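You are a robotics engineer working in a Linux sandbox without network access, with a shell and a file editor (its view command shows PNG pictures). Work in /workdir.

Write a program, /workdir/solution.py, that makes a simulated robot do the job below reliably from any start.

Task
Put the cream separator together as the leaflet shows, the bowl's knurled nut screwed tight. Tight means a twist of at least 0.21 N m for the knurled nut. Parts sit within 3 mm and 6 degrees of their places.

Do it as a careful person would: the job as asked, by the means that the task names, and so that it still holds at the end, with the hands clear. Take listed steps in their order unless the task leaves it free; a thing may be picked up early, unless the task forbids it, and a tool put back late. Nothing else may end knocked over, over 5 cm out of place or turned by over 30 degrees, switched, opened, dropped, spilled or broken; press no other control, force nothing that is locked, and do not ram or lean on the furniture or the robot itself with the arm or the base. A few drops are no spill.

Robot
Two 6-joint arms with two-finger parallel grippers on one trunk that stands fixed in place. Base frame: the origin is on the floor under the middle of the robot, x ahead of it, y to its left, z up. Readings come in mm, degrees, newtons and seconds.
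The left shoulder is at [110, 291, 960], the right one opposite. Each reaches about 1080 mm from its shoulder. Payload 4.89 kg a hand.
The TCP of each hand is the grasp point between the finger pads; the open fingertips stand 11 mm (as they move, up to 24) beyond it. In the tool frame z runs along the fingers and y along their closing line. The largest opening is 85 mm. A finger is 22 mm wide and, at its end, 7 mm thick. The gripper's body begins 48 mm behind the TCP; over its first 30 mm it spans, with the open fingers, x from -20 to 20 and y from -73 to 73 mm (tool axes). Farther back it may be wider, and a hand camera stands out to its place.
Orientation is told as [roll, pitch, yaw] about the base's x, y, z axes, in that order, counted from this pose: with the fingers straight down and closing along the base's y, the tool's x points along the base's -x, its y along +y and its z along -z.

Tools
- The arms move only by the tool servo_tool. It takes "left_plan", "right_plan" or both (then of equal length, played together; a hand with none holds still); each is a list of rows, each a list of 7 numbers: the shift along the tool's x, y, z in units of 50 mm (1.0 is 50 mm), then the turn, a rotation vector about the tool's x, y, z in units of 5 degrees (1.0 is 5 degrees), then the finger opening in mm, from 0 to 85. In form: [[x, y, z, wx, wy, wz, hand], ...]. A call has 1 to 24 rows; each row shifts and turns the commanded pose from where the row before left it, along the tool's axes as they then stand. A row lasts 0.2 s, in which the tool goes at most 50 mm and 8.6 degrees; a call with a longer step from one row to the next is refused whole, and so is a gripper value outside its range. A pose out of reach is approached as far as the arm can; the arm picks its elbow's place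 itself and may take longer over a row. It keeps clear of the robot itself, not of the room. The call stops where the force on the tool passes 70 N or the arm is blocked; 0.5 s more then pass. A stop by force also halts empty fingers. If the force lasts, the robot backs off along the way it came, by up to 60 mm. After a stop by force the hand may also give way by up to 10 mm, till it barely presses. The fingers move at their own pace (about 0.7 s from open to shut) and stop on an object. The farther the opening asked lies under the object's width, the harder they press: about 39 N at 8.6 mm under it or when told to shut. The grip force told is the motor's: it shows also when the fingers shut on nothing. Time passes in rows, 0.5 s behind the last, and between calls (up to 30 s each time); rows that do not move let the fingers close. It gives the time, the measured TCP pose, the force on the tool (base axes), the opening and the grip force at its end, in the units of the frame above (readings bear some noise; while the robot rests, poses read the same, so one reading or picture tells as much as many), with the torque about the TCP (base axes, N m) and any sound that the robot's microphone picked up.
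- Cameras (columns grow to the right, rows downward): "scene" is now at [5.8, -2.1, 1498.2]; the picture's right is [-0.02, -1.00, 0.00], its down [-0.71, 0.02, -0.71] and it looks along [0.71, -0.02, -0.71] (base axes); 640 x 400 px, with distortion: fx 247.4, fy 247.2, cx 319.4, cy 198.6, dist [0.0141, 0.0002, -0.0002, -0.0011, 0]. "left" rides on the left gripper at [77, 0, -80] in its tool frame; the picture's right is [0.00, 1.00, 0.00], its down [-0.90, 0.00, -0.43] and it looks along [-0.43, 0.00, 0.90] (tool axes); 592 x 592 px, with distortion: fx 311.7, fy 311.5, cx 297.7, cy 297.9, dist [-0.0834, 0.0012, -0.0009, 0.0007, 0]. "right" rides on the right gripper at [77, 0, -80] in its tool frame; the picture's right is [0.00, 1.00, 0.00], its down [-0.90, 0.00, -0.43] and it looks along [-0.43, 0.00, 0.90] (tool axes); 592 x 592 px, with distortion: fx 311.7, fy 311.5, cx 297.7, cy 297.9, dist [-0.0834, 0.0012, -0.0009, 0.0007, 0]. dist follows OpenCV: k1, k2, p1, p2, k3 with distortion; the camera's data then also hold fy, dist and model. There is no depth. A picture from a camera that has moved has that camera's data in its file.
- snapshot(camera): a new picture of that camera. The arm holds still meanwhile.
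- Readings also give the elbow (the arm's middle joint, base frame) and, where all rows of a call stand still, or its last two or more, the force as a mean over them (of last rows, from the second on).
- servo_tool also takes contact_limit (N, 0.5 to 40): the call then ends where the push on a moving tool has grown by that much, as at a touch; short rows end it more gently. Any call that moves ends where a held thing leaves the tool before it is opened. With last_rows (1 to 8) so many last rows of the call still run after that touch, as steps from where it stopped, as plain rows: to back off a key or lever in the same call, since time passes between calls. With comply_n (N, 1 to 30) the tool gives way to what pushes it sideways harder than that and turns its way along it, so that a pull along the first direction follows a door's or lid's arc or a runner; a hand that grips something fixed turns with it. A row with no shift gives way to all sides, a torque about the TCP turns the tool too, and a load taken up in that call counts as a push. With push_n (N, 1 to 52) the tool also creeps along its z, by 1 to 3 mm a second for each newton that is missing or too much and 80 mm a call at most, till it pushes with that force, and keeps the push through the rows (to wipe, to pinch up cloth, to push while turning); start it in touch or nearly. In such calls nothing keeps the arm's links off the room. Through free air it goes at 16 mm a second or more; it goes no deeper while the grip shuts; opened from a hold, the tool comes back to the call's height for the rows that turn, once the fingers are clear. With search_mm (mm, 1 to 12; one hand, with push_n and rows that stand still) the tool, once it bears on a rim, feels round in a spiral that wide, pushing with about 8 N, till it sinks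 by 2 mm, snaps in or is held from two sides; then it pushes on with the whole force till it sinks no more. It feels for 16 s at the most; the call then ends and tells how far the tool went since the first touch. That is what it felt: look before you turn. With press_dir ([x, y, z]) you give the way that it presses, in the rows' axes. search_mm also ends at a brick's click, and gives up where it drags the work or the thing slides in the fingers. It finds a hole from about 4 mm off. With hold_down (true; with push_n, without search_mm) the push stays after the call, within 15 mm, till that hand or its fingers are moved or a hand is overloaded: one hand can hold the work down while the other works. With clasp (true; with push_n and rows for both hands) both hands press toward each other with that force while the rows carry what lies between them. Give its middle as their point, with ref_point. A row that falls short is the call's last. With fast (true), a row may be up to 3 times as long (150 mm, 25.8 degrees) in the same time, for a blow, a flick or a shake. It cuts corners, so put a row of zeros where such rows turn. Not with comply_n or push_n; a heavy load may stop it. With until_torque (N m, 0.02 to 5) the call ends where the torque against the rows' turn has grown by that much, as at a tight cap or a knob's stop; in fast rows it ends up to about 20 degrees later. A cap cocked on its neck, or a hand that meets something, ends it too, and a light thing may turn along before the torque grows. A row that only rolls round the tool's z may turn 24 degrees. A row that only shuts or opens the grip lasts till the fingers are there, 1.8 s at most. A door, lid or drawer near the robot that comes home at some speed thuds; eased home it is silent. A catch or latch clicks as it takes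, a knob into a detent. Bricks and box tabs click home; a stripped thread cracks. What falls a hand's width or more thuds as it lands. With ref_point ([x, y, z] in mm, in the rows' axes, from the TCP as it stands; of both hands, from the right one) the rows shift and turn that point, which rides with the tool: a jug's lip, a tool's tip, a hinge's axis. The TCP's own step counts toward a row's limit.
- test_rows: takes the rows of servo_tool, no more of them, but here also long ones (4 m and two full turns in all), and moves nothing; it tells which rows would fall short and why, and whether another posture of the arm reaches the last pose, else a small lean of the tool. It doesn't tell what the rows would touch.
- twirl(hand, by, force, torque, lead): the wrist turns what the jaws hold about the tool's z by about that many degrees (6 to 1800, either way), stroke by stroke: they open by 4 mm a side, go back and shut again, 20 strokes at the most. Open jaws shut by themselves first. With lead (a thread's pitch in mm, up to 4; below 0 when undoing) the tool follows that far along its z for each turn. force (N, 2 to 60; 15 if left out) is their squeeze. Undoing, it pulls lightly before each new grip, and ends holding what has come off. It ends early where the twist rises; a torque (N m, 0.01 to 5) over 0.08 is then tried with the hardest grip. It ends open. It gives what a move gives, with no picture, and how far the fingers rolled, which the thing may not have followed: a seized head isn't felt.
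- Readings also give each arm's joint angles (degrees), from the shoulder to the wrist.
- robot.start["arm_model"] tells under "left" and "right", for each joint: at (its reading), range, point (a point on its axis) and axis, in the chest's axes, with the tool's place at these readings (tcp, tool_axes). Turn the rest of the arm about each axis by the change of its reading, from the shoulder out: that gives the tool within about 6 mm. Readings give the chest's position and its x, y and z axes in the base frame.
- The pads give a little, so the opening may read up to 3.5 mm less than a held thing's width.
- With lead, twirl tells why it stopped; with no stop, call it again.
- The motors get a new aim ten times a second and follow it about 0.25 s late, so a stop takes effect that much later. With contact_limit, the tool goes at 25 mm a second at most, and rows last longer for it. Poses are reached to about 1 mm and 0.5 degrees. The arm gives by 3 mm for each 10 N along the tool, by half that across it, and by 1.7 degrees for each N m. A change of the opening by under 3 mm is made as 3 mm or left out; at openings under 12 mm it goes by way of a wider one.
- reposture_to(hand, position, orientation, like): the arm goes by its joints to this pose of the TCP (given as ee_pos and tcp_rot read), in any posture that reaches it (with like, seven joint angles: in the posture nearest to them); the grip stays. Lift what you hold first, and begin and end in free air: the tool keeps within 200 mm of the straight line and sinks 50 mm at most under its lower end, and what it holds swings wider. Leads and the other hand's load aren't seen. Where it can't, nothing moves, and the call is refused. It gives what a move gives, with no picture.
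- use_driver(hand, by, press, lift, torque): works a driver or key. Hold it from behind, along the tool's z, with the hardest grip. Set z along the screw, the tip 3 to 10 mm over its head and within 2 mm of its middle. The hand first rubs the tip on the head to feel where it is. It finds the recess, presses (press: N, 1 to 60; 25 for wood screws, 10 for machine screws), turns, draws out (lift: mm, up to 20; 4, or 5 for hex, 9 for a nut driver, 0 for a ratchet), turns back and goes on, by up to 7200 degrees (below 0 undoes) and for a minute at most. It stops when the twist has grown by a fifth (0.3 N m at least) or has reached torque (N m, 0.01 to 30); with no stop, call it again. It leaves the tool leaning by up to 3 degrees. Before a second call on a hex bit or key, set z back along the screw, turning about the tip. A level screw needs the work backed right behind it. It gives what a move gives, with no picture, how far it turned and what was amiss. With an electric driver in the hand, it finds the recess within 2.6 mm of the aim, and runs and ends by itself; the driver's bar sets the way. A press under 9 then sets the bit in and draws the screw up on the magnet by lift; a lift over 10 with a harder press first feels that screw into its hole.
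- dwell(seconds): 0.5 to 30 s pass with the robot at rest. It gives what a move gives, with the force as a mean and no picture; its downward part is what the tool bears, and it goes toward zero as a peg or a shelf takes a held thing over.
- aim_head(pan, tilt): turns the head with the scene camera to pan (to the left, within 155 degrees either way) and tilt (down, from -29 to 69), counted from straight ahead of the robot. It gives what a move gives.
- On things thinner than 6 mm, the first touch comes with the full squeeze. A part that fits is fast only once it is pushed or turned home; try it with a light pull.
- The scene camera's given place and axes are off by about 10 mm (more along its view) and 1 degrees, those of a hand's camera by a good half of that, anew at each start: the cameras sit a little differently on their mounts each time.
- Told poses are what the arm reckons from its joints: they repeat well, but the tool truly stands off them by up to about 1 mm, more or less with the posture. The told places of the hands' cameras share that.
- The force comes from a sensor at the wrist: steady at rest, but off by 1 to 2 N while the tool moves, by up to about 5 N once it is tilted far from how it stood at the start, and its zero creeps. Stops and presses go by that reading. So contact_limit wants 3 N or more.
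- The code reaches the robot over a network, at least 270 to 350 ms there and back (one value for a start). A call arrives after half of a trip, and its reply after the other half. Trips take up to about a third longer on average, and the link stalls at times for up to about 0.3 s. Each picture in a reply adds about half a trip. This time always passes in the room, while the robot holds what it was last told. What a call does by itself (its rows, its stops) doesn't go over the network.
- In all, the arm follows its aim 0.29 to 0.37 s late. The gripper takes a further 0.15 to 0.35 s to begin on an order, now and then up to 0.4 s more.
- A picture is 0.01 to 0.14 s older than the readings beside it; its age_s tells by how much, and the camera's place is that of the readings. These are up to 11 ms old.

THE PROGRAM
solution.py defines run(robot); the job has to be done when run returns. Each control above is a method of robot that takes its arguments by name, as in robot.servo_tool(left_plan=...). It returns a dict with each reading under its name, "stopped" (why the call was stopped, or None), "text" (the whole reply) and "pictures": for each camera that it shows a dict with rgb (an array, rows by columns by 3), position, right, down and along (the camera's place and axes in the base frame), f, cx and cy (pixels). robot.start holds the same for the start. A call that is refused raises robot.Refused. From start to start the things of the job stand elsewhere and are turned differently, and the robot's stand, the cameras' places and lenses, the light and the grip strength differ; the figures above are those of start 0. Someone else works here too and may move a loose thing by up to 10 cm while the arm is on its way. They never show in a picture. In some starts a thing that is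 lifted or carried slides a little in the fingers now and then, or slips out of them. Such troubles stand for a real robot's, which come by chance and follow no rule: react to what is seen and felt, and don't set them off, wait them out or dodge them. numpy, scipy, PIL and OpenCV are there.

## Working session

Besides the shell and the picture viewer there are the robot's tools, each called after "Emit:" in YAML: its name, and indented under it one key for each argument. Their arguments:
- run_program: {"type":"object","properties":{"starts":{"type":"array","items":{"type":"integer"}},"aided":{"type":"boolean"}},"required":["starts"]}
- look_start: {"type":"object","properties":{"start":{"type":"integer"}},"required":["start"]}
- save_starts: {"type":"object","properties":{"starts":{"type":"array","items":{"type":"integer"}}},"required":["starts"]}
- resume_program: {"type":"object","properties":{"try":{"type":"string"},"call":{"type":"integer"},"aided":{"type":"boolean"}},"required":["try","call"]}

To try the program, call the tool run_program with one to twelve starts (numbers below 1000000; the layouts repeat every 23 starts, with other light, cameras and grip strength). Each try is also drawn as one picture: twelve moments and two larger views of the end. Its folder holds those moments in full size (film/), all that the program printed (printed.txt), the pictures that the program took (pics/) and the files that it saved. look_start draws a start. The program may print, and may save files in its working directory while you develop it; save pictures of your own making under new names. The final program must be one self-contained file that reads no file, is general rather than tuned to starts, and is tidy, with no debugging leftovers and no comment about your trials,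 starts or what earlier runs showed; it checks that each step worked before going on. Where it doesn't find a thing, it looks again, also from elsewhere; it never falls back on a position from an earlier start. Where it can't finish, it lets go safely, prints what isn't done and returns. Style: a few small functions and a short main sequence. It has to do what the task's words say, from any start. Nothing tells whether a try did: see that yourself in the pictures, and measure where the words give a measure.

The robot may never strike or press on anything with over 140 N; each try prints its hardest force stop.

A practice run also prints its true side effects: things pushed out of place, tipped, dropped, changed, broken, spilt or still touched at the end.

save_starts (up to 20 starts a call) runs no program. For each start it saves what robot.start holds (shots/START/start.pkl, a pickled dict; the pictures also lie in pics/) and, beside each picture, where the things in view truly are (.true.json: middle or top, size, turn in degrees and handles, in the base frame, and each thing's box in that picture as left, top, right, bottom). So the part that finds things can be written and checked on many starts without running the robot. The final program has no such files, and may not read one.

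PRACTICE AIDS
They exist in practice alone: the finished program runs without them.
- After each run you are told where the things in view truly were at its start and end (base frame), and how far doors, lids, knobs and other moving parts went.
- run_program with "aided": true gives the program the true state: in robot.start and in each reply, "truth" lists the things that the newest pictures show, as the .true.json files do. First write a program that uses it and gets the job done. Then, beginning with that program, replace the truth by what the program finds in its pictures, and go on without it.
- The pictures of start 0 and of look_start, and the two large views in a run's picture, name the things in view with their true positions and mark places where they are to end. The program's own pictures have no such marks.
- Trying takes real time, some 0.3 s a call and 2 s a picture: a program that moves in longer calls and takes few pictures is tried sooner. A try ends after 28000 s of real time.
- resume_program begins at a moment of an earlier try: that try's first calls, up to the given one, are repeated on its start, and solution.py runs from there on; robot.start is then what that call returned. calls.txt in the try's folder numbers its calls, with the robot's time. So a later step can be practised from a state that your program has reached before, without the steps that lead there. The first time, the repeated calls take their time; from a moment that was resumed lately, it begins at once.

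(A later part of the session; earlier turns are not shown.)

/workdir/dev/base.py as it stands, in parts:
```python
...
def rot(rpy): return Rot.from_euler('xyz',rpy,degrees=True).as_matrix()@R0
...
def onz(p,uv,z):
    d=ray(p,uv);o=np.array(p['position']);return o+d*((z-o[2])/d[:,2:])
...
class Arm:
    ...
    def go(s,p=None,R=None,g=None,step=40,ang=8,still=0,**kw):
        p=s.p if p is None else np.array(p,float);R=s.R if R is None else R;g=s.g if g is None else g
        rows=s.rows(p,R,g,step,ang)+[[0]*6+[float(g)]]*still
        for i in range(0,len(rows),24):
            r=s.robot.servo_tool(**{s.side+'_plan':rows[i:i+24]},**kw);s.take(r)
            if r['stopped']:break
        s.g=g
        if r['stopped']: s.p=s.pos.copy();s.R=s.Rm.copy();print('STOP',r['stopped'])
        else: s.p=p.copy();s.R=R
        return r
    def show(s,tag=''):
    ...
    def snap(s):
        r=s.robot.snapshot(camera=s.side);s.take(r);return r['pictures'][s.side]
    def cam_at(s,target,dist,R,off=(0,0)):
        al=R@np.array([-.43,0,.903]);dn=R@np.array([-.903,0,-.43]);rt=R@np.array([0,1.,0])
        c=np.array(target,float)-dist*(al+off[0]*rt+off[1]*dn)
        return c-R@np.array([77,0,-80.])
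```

```bash
cd /workdir; sed -i 's/r=s.robot.snapshot(camera=s.side);s.take(r);return/r=s.robot.snapshot(camera=s.side);return/' dev/base.py solution.py; sed -i "/print(robot.start.get('truth'))/d" solution.py; ls -R runs | head -40; cat runs/003_start0/calls.txt | cut -c1-300
```

```text
runs:
003_start0

runs/003_start0:
calls.txt
film
film.png
pics
printed.txt
solution.py

runs/003_start0/film:
00_0s.png
01_0s.png
02_0s.png
03_7s.png
04_7s.png
05_7s.png
06_7s.png
07_7s.png
08_7s.png
09_8s.png
10_8s.png
11_8s.png

runs/003_start0/pics:
000_left.json
000_left.png
000_right.json
000_right.png
000_scene.json
000_scene.png
005_left.json
005_left.png
1 2.1 s servo_tool
2 4.3 s servo_tool
3 7.1 s servo_tool
4 7.5 s snapshot
```

Emit:
run_program:
  starts: [0]

```text
start 0: the program ran to its end; ended at 22 s after 16 calls; force stops 0; side effects: none; picture: runs/004_start0/film.png
truly, at the start (base frame, mm): bowl base middle [655.0, 524.0, 781.0], turned -161.0 degrees; rubber seal middle [825.0, 268.0, 766.0], turned -90.0 degrees; cone disc middle [655.0, 183.0, 771.0], turned -90.0 degrees; cone disc middle [655.0, 268.0, 771.0], turned -90.0 degrees; cone disc middle [654.0, 353.0, 771.0], turned -90.0 degrees; cone disc middle [740.0, 183.0, 771.0], turned -90.0 degrees; cone disc middle [740.0, 268.0, 771.0], turned -90.0 degrees; cone disc middle [739.0, 353.0, 771.0], turned -90.0 degrees; necked top disc middle [825.0, 183.0, 778.0], turned -90.0 degrees; bowl hood middle [871.0, 494.0, 768.0], turned 143.0 degrees; skim milk spout middle [686.0, -232.0, 777.0], turned 88.0 degrees; cream spout middle [975.0, -172.0, 765.0], turned 180.0 degrees; float chamber middle [668.0, -433.0, 763.0], turned 13.0 degrees; float middle [630.0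, 70.0, 756.0], turned -32.0 degrees; milk tank middle [882.0, -469.0, 791.0], turned 6.0 degrees; tap peg middle [748.0, 112.0, 747.0], turned -92.0 degrees
truly, at the end (base frame, mm): bowl base middle [655.0, 524.0, 781.0], turned -161.0 degrees; rubber seal middle [825.0, 268.0, 766.0], turned -90.0 degrees; cone disc middle [655.0, 183.0, 771.0], turned -90.0 degrees; cone disc middle [655.0, 268.0, 771.0], turned -90.0 degrees; cone disc middle [654.0, 353.0, 771.0], turned -90.0 degrees; cone disc middle [740.0, 183.0, 771.0], turned -90.0 degrees; cone disc middle [740.0, 268.0, 771.0], turned -90.0 degrees; cone disc middle [739.0, 353.0, 771.0], turned -90.0 degrees; necked top disc middle [825.0, 183.0, 778.0], turned -90.0 degrees; bowl hood middle [871.0, 494.0, 768.0], turned 143.0 degrees; skim milk spout middle [686.0, -232.0, 777.0], turned 88.0 degrees; cream spout middle [975.0, -172.0, 765.0], turned 180.0 degrees; float chamber middle [668.0, -433.0, 763.0], turned 13.0 degrees; float middle [630.0, 70.0, 756.0], turned -32.0 degrees; milk tank middle [882.0, -469.0, 791.0], turned 6.0 degrees; tap peg middle [748.0, 112.0, 747.0], turned -92.0 degrees
 left t 4.3 pos [ 599.8  250.  1050.4] cmd [ 600.  250. 1050.] rot [0.1, -34.9, -8.2] F [-0.5  0.6  1.2] M [-0.07  0.06 -0.06] w 85.1 gf 0.1 None
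 left t 7.1 pos [ 944.9  190.8 1079.3] cmd [ 945.8  190.3 1078.8] rot [0.0, -34.8, -8.2] F [-0.4  0.3  1.7] M [-0.03  0.08 -0.05] w 85.1 gf 0.1 None
[1106.66846029  294.58606383 1063.64725125]
 left t 9.8 pos [1057.4  263.9 1068.1] cmd [1106.7  294.6 1063.6] rot [-0.1, -35.1, -8.1] F [-0.4  0.4  1.3] M [-0.04  0.07 -0.05] w 85.1 gf 0.1 None
[1091.26846029  184.58606383 1063.64725125]
 left t 11.8 pos [1046.7  202.9 1067.3] cmd [1091.3  184.6 1063.6] rot [0.0, -35.3, -8.1] F [-0.7  0.5  1.9] M [-0.04  0.1  -0.04] w 85.1 gf 0.0 None
[1075.86846029   74.58606383 1063.64725125]
 left t 13.6 pos [1041.6  178.9 1066.8] cmd [1075.9   74.6 1063.6] rot [0.0, -35.5, -8.1] F [-0.2  0.8  1. ] M [-0.07  0.08 -0.06] w 85.1 gf 0.1 None
[1053.36846029   74.58606383  973.64725125]
 left t 15.8 pos [1019.6  179.4  976.8] cmd [1053.4   74.6  973.6] rot [0.0, -35.6, -8.1] F [-0.5  0.5  1.9] M [-0.03  0.12 -0.05] w 85.1 gf 0.1 None
[1068.76846029  184.58606383  973.64725125]
 left t 18.8 pos [1035.8  288.1  976.6] cmd [1068.8  184.6  973.6] rot [0.0, -35.5, -8.1] F [0.2 0.5 1.7] M [-0.04  0.17 -0.05] w 85.1 gf 0.0 None
[1084.16846029  294.58606383  973.64725125]
 left t 20.8 pos [1051.1  397.7  976.8] cmd [1084.2  294.6  973.6] rot [-0.1, -35.5, -8.1] F [-0.3  0.   1.4] M [ 0.03  0.08 -0.01] w 85.1 gf 0.0 None
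time: 20.8
left_ee_pos: [1051.1, 397.7, 976.8]
left_tcp_rot: [-0.1, -35.5, -8.1]
left_force: [-0.3, 0.0, 1.4]
left_moment: [0.03, 0.08, -0.01]
left_grip_width: 85.1
left_gripper_force: 0.0
left_joint angles: [-8.9, 60.6, 0.0, 37.0, 131.8, 80.2, -14.0]
left_elbow: [427.1, 470.1, 1169.0]
right_ee_pos: [548.5, -316.0, 1109.2]
right_tcp_rot: [0.1, -0.1, 0.0]
right_force: [-0.4, -0.2, 0.3]
right_moment: [0.03, -0.05, -0.02]
right_grip_width: 85.1
right_gripper_force: 0.0
right_joint angles: [-3.6, -1.3, 0.0, 96.2, 95.0, 89.9, -3.5]
right_elbow: [51.1, -412.1, 1384.9]
left joints allow a turn about the tool's z of: [160.0, -180.0]
chest position: [-0.0, 0.1, 960.0]
chest axes: [[1.0, 0.0001, 0.0], [-0.0001, 1.0, -0.0001], [0.0, 0.0001, 1.0]]
head pan, tilt: [-1.3, 45.1]
```

```bash
cd /workdir; ls runs/004_start0/pics; python3 - <<'E'
from PIL import Image
import glob
fs=sorted(glob.glob('/workdir/runs/004_start0/pics/*_left.png'))[1:]
W=Image.new('RGB',(592*3,592*2))
for i,f in enumerate(fs[:6]):
    W.paste(Image.open(f).rotate(180),((i%3)*592,(i//3)*592))
W.save('/workdir/pics/m.png')
E
```

```text
000_left.json
000_left.png
000_right.json
000_right.png
000_scene.json
000_scene.png
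005_left.json
005_left.png
007_left.json
007_left.png
009_left.json
009_left.png
012_left.json
012_left.png
014_left.json
014_left.png
017_left.json
017_left.png
019_left.json
019_left.png
```

View /workdir/pics/m.png

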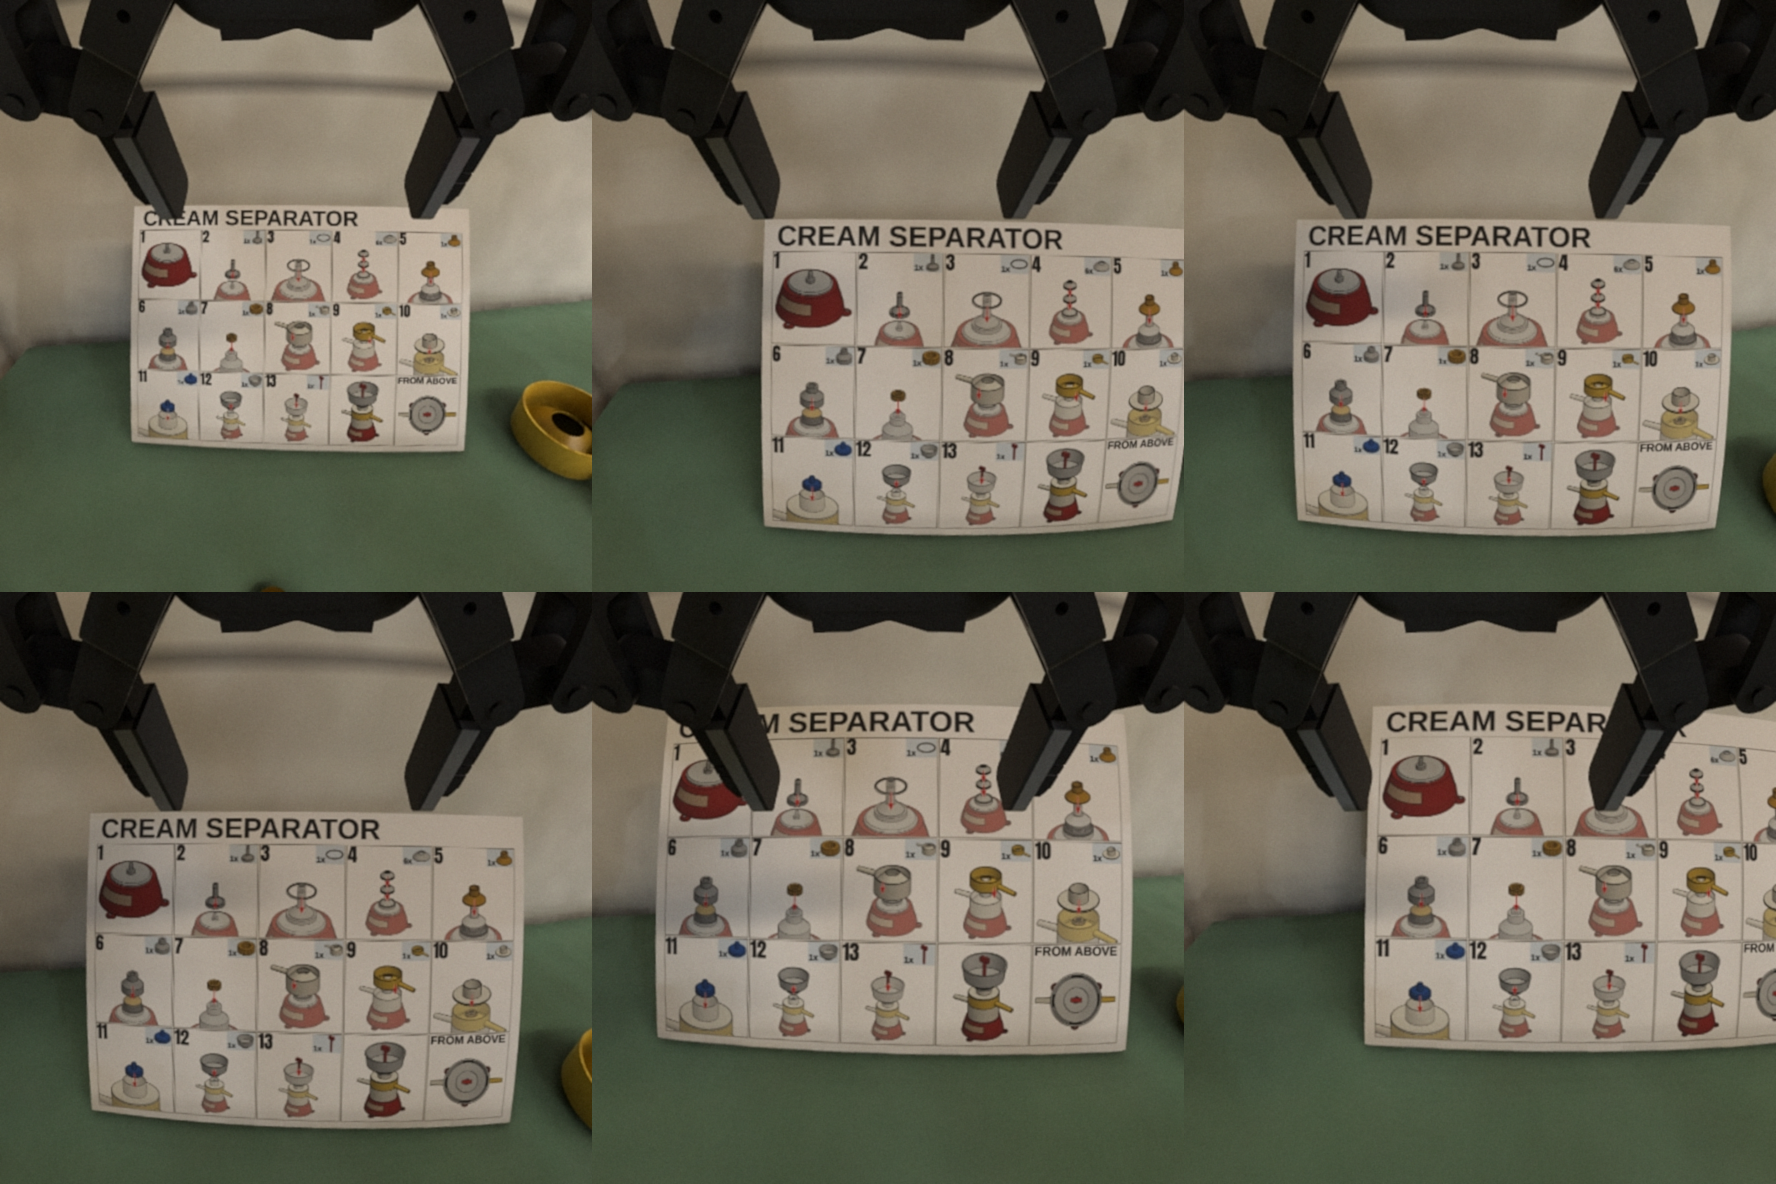

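```bash
cd /workdir; python3 - <<'E'
from PIL import Image
im=Image.open('/workdir/runs/004_start0/pics/017_left.png').rotate(180).crop((55,130,555,470)).resize((1750,1190),Image.LANCZOS)
im.save('/workdir/pics/m.png')
W=Image.new('RGB',(1920,1600))
for i in range(12):
    W.paste(Image.open(f'/workdir/shots/{i}/pics/000_left.png').rotate(180).crop((200,0,592,300)).resize((480,367)),((i%4)*480,(i//4)*367))
W.crop((0,0,1920,1101)).save('/workdir/pics/m2.png')
E
```

```text
(no output)
```

View /workdir/pics/m.png

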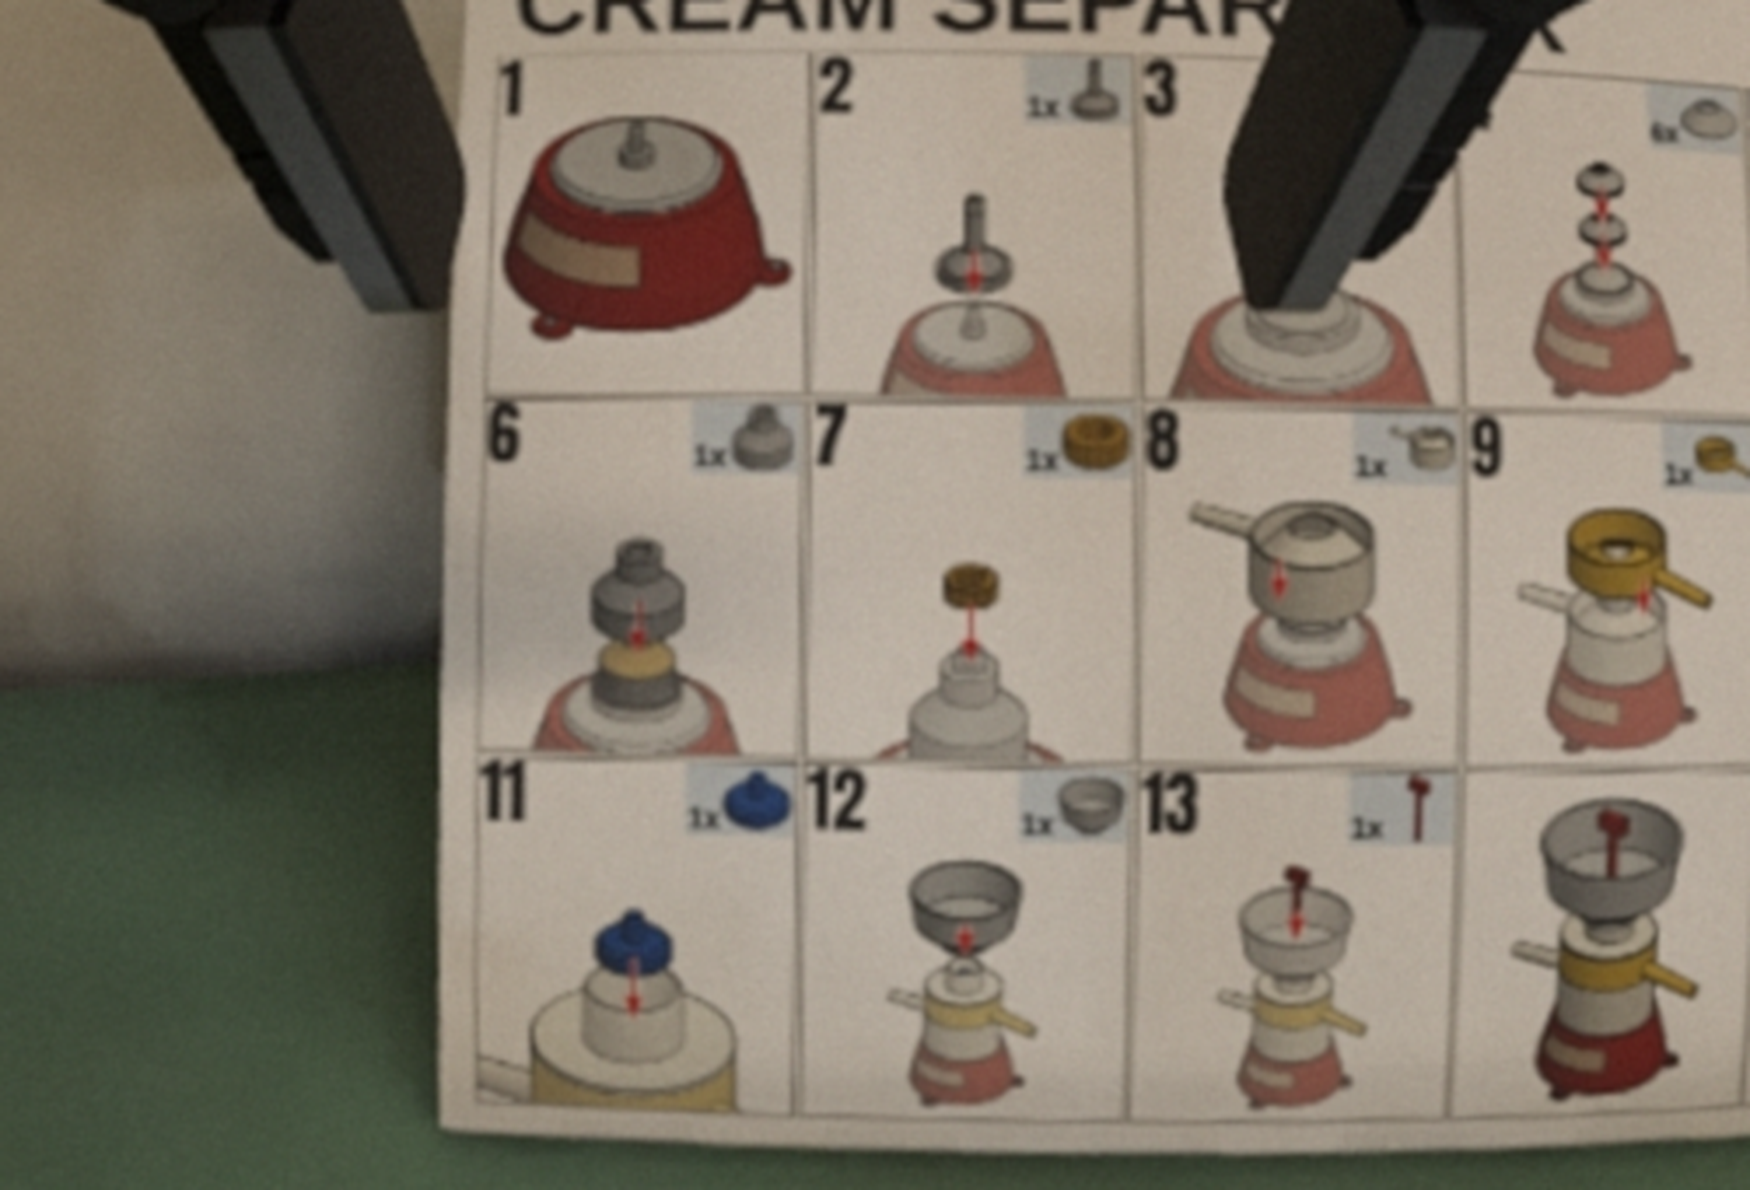

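Emit:
look_start:
  start: 1

```text
time: 0.0
left_ee_pos: [478.7, 497.8, 1122.3]
left_tcp_rot: [0.0, 0.0, 0.0]
left_force: [0.0, 0.0, 0.0]
left_moment: [0.0, 0.0, 0.0]
left_grip_width: 85.3
left_gripper_force: 0.1
left_joint angles: [-28.9, -11.9, 0.0, 103.6, 91.7, 90.0, -28.9]
left_elbow: [-12.9, 372.1, 1376.0]
right_ee_pos: [560.3, 4.0, 1030.5]
right_tcp_rot: [0.0, 0.0, -0.1]
right_force: [0.0, 0.0, 0.0]
right_moment: [0.0, 0.0, 0.0]
right_grip_width: 85.3
right_gripper_force: 0.0
right_joint angles: [28.5, 21.9, 0.0, 80.1, 102.1, 90.0, 28.5]
right_elbow: [196.1, -337.9, 1354.0]
chest position: [0.0, -0.0, 960.1]
chest axes: [[1.0, -0.0004, 0.0], [0.0004, 1.0, 0.0], [0.0, 0.0, 1.0]]
head pan, tilt: [8.1, 46.7]
pictures: runs/005_start1/pics/000_scene.png, runs/005_start1/pics/000_right.png, runs/005_start1/pics/000_left.png
```

```bash
cd /workdir; python3 - <<'E'
import re
s=open('dev/base.py').read()
s=s.replace("        else: s.p=p.copy();s.R=R\n","        elif np.linalg.norm(s.pos-p)>4: print('SHORT',s.pos,p);s.p=s.pos.copy();s.R=s.Rm.copy()\n        else: s.p=p.copy();s.R=R\n")
s+='''
def reach(side,p,R):
    """spare reach in mm (neg: out of reach)"""
    sg=1 if side=='left' else -1
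    W=np.array(p,float)-242*R[:,2]-[60,420*sg,960]
    r=np.hypot(W[0],W[1]);az=np.arctan2(W[1],W[0])+sg*np.arcsin(134/r)
    n=np.array([-np.sin(az),np.cos(az),0]);a=np.cross(R[:,2],n);a/=np.linalg.norm(a)
    Q=W-100*a
    return 817-np.hypot(Q@[np.cos(az),np.sin(az),0],Q[2])
'''
open('dev/base.py','w').write(s)
E
python3 - <<'E'
import sys;sys.path.insert(0,'/workdir/dev')
from base import *
print(reach('left',[1057.4,263.9,1068.1],rot([0,-35,-8])),reach('left',[1019.6,179.4,976.8],rot([0,-35.6,-8])),reach('left',[1051.1,397.7,976.8],rot([0,-35.5,-8])),reach('left',[944.9,190.8,1079.3],rot([0,-35,-8])))
import json
p=json.load(open('/workdir/runs/004_start0/pics/005_left.json'))
print(onz(p,[(592-270,2)],745))
p=json.load(open('/workdir/runs/004_start0/pics/017_left.json'))
for z in (760,850,950,1050,1100,1150):
  for t in (0,15,30,45):
    print(z,t,[round(reach('left',[x,y,z],rot([0,-t,np.degrees(np.arctan2(y-420,x-60))]))) for x,y in((750,20),(800,-70),(900,-50),(1000,420),(1100,420))])
E
cat dev/base.py > solution.py; cat >> solution.py <<'E'
def view(A,t,d,pitch,yaw,off=(0,-.15)):
    R=rot([0,pitch,yaw]);p=A.cam_at(t,d,R,off)
    print(t,'reach',round(reach(A.side,p,R)),p.round())
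    if reach(A.side,p,R)<5: return
    h=max(A.p[2],p[2],930)
    if np.linalg.norm(A.p[:2]-p[:2])>30:
        A.go([*A.p[:2],h]);A.go([*p[:2],h],R)
    A.go(p,R);A.snap()
def run(robot):
    L=Arm(robot,'left');Rr=Arm(robot,'right')
    Rr.go(Rr.p+[0,-200,30])
    view(L,[655,524,780],150,-50,0,(0,-.25))
    view(L,[655,524,780],190,10,0)
    view(L,[871,494,770],140,-45,0,(0,-.25))
    view(L,[871,494,770],170,10,0)
    view(L,[655,268,770],130,-55,0,(0,-.25))
    view(L,[700,268,770],170,10,0)
    view(L,[825,225,775],160,-35,0,(0,-.25))
    view(L,[825,240,770],170,0,0)
    view(L,[930,190,745],200,-10,0)
    view(L,[630,70,755],130,-50,0,(0,-.25))
    view(L,[748,112,745],260,10,0)
    view(L,[750,10,810],260,-50,0,(0,-.2))
    view(L,[750,10,840],190,10,0,(0,-.2))
    L.go(L.p+[0,0,80]);L.go([550,400,1050],rot([0,0,0]))
    view(Rr,[686,-210,780],230,-50,0,(0,-.2))
    view(Rr,[686,-210,780],230,10,0,(0,-.2))
    view(Rr,[668,-433,765],200,-55,0,(0,-.2))
    view(Rr,[668,-433,765],200,10,0,(0,-.2))
    view(Rr,[882,-469,790],290,-45,0,(0,-.2))
    view(Rr,[882,-469,790],280,5,0,(0,-.2))
    view(Rr,[1000,-172,765],230,-35,20,(0,-.2))
    view(Rr,[1000,-172,765],230,0,0,(0,-.1))
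E
```

```text
-0.18508500365510372 43.838052795600106 42.09269131644464 86.33122784282489
[[930.8324031  214.56354725 745.        ]]
760 0 [129, 39, -37, -14, -115]
760 15 [191, 100, 24, 47, -55]
760 30 [240, 148, 72, 95, -6]
760 45 [268, 177, 101, 124, 23]
850 0 [118, 29, -46, -24, -124]
850 15 [183, 93, 18, 40, -60]
850 30 [239, 147, 71, 94, -7]
850 45 [277, 185, 108, 131, 30]
950 0 [93, 6, -67, -45, -143]
950 15 [160, 73, -1, 22, -77]
950 30 [222, 133, 58, 80, -19]
950 45 [269, 178, 102, 125, 24]
1050 0 [55, -28, -98, -77, -172]
1050 15 [124, 40, -30, -9, -104]
1050 30 [189, 104, 32, 54, -43]
1050 45 [244, 156, 83, 105, 7]
1100 0 [32, -49, -118, -97, -190]
1100 15 [101, 20, -49, -28, -121]
1100 30 [167, 85, 15, 36, -58]
1100 45 [225, 140, 68, 90, -6]
1150 0 [6, -72, -139, -119, -210]
1150 15 [75, -3, -71, -50, -141]
1150 30 [143, 63, -5, 15, -77]
1150 45 [203, 121, 51, 72, -22]
```

Emit:
run_program:
  starts: [0]

```text
start 0: the program ran to its end; ended at 132 s after 83 calls; force stops 0; side effects: none; picture: runs/006_start0/film.png
truly, at the start (base frame, mm): bowl base middle [655.0, 524.0, 781.0], turned -161.0 degrees; rubber seal middle [825.0, 268.0, 766.0], turned -90.0 degrees; cone disc middle [655.0, 183.0, 771.0], turned -90.0 degrees; cone disc middle [655.0, 268.0, 771.0], turned -90.0 degrees; cone disc middle [654.0, 353.0, 771.0], turned -90.0 degrees; cone disc middle [740.0, 183.0, 771.0], turned -90.0 degrees; cone disc middle [740.0, 268.0, 771.0], turned -90.0 degrees; cone disc middle [739.0, 353.0, 771.0], turned -90.0 degrees; necked top disc middle [825.0, 183.0, 778.0], turned -90.0 degrees; bowl hood middle [871.0, 494.0, 768.0], turned 143.0 degrees; skim milk spout middle [686.0, -232.0, 777.0], turned 88.0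 degrees; cream spout middle [975.0, -172.0, 765.0], turned 180.0 degrees; float chamber middle [668.0, -433.0, 763.0], turned 13.0 degrees; float middle [630.0, 70.0, 756.0], turned -32.0 degrees; milk tank middle [882.0, -469.0, 791.0], turned 6.0 degrees; tap peg middle [748.0, 112.0, 747.0], turned -92.0 degrees
truly, at the end (base frame, mm): bowl base middle [655.0, 524.0, 781.0], turned -161.0 degrees; rubber seal middle [825.0, 268.0, 766.0], turned -90.0 degrees; cone disc middle [655.0, 183.0, 771.0], turned -90.0 degrees; cone disc middle [655.0, 268.0, 771.0], turned -90.0 degrees; cone disc middle [654.0, 353.0, 771.0], turned -90.0 degrees; cone disc middle [740.0, 183.0, 771.0], turned -90.0 degrees; cone disc middle [740.0, 268.0, 771.0], turned -90.0 degrees; cone disc middle [739.0, 353.0, 771.0], turned -90.0 degrees; necked top disc middle [825.0, 183.0, 778.0], turned -90.0 degrees; bowl hood middle [871.0, 494.0, 768.0], turned 143.0 degrees; skim milk spout middle [686.0, -232.0, 777.0], turned 88.0 degrees; cream spout middle [975.0, -172.0, 765.0], turned 180.0 degrees; float chamber middle [668.0, -433.0, 763.0], turned 13.0 degrees; float middle [630.0, 70.0, 756.0], turned -32.0 degrees; milk tank middle [882.0, -469.0, 791.0], turned 6.0 degrees; tap peg middle [748.0, 112.0, 747.0], turned -92.0 degrees
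[655, 524, 780] reach 513 [630. 524. 862.]
[655, 524, 780] reach 220 [694. 524. 879.]
[871, 494, 770] reach 269 [862. 494. 848.]
[871, 494, 770] reach 15 [912. 494. 849.]
[655, 268, 770] reach 478 [642. 268. 841.]
[700, 268, 770] reach 172 [741. 268. 849.]
[825, 225, 775] reach 265 [814. 225. 867.]
[825, 240, 770] reach 103 [852. 240. 854.]
[930, 190, 745] reach 59 [928. 190. 860.]
[630, 70, 755] reach 386 [623.  70. 827.]
[748, 112, 745] reach 76 [778. 112. 914.]
[750, 10, 810] reach 344 [622.  10. 933.]
[750, 10, 840] reach 10 [798.  10. 941.]
SHORT [796.   10.5 980.9] [ 797.90247165   10.         1021.12818749]
[686, -210, 780] reach 505 [ 586. -210.  890.]
[686, -210, 780] reach 148 [ 731. -210.  922.]
[668, -433, 765] reach 574 [ 587. -433.  855.]
[668, -433, 765] reach 207 [ 715. -433.  876.]
[882, -469, 790] reach 390 [ 739. -469.  940.]
[882, -469, 790] reach 10 [ 906. -469.  986.]
[1000, -172, 765] reach 141 [ 936. -195.  897.]
[1000, -172, 765] reach -64 [ 999. -172.  903.]
```

```bash
cd /workdir; cat > dev/mont.py <<'E'
import sys,glob
from PIL import Image,ImageDraw
def mont(fs,out,cols=3,crop=None,scale=1,rot=True):
    ims=[]
    for f in fs:
        im=Image.open(f).convert('RGB')
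        if rot and 'scene' not in f and 'film' not in f: im=im.rotate(180)
        if crop: im=im.crop(crop)
        if scale!=1: im=im.resize((int(im.width*scale),int(im.height*scale)),Image.LANCZOS)
        ImageDraw.Draw(im).text((3,3),f.split('/')[-1],fill=(255,255,0));ims.append(im)
    w=max(i.width for i in ims);h=max(i.height for i in ims)
    W=Image.new('RGB',(w*min(cols,len(ims)),h*((len(ims)+cols-1)//cols)))
    for i,im in enumerate(ims): W.paste(im,((i%cols)*w,(i//cols)*h))
    W.save(out)
def pics(run): return [f for f in sorted(glob.glob(f'/workdir/runs/{run}*/pics/*.png'),key=lambda f:int(f.split('/')[-1].split('_')[0])) if '/000_' not in f]
E
python3 - <<'E'
import sys;sys.path.insert(0,'/workdir/dev')
from mont import *
fs=pics('006')
mont(fs[:6],'pics/m.png',3,(130,190,470,530),1.8)
mont(fs[6:12],'pics/m2.png',3,(100,190,500,560),1.5)
mont(fs[12:],'pics/m3.png',3,(70,170,520,580),1.3)
E
```

```text
(no output)
```

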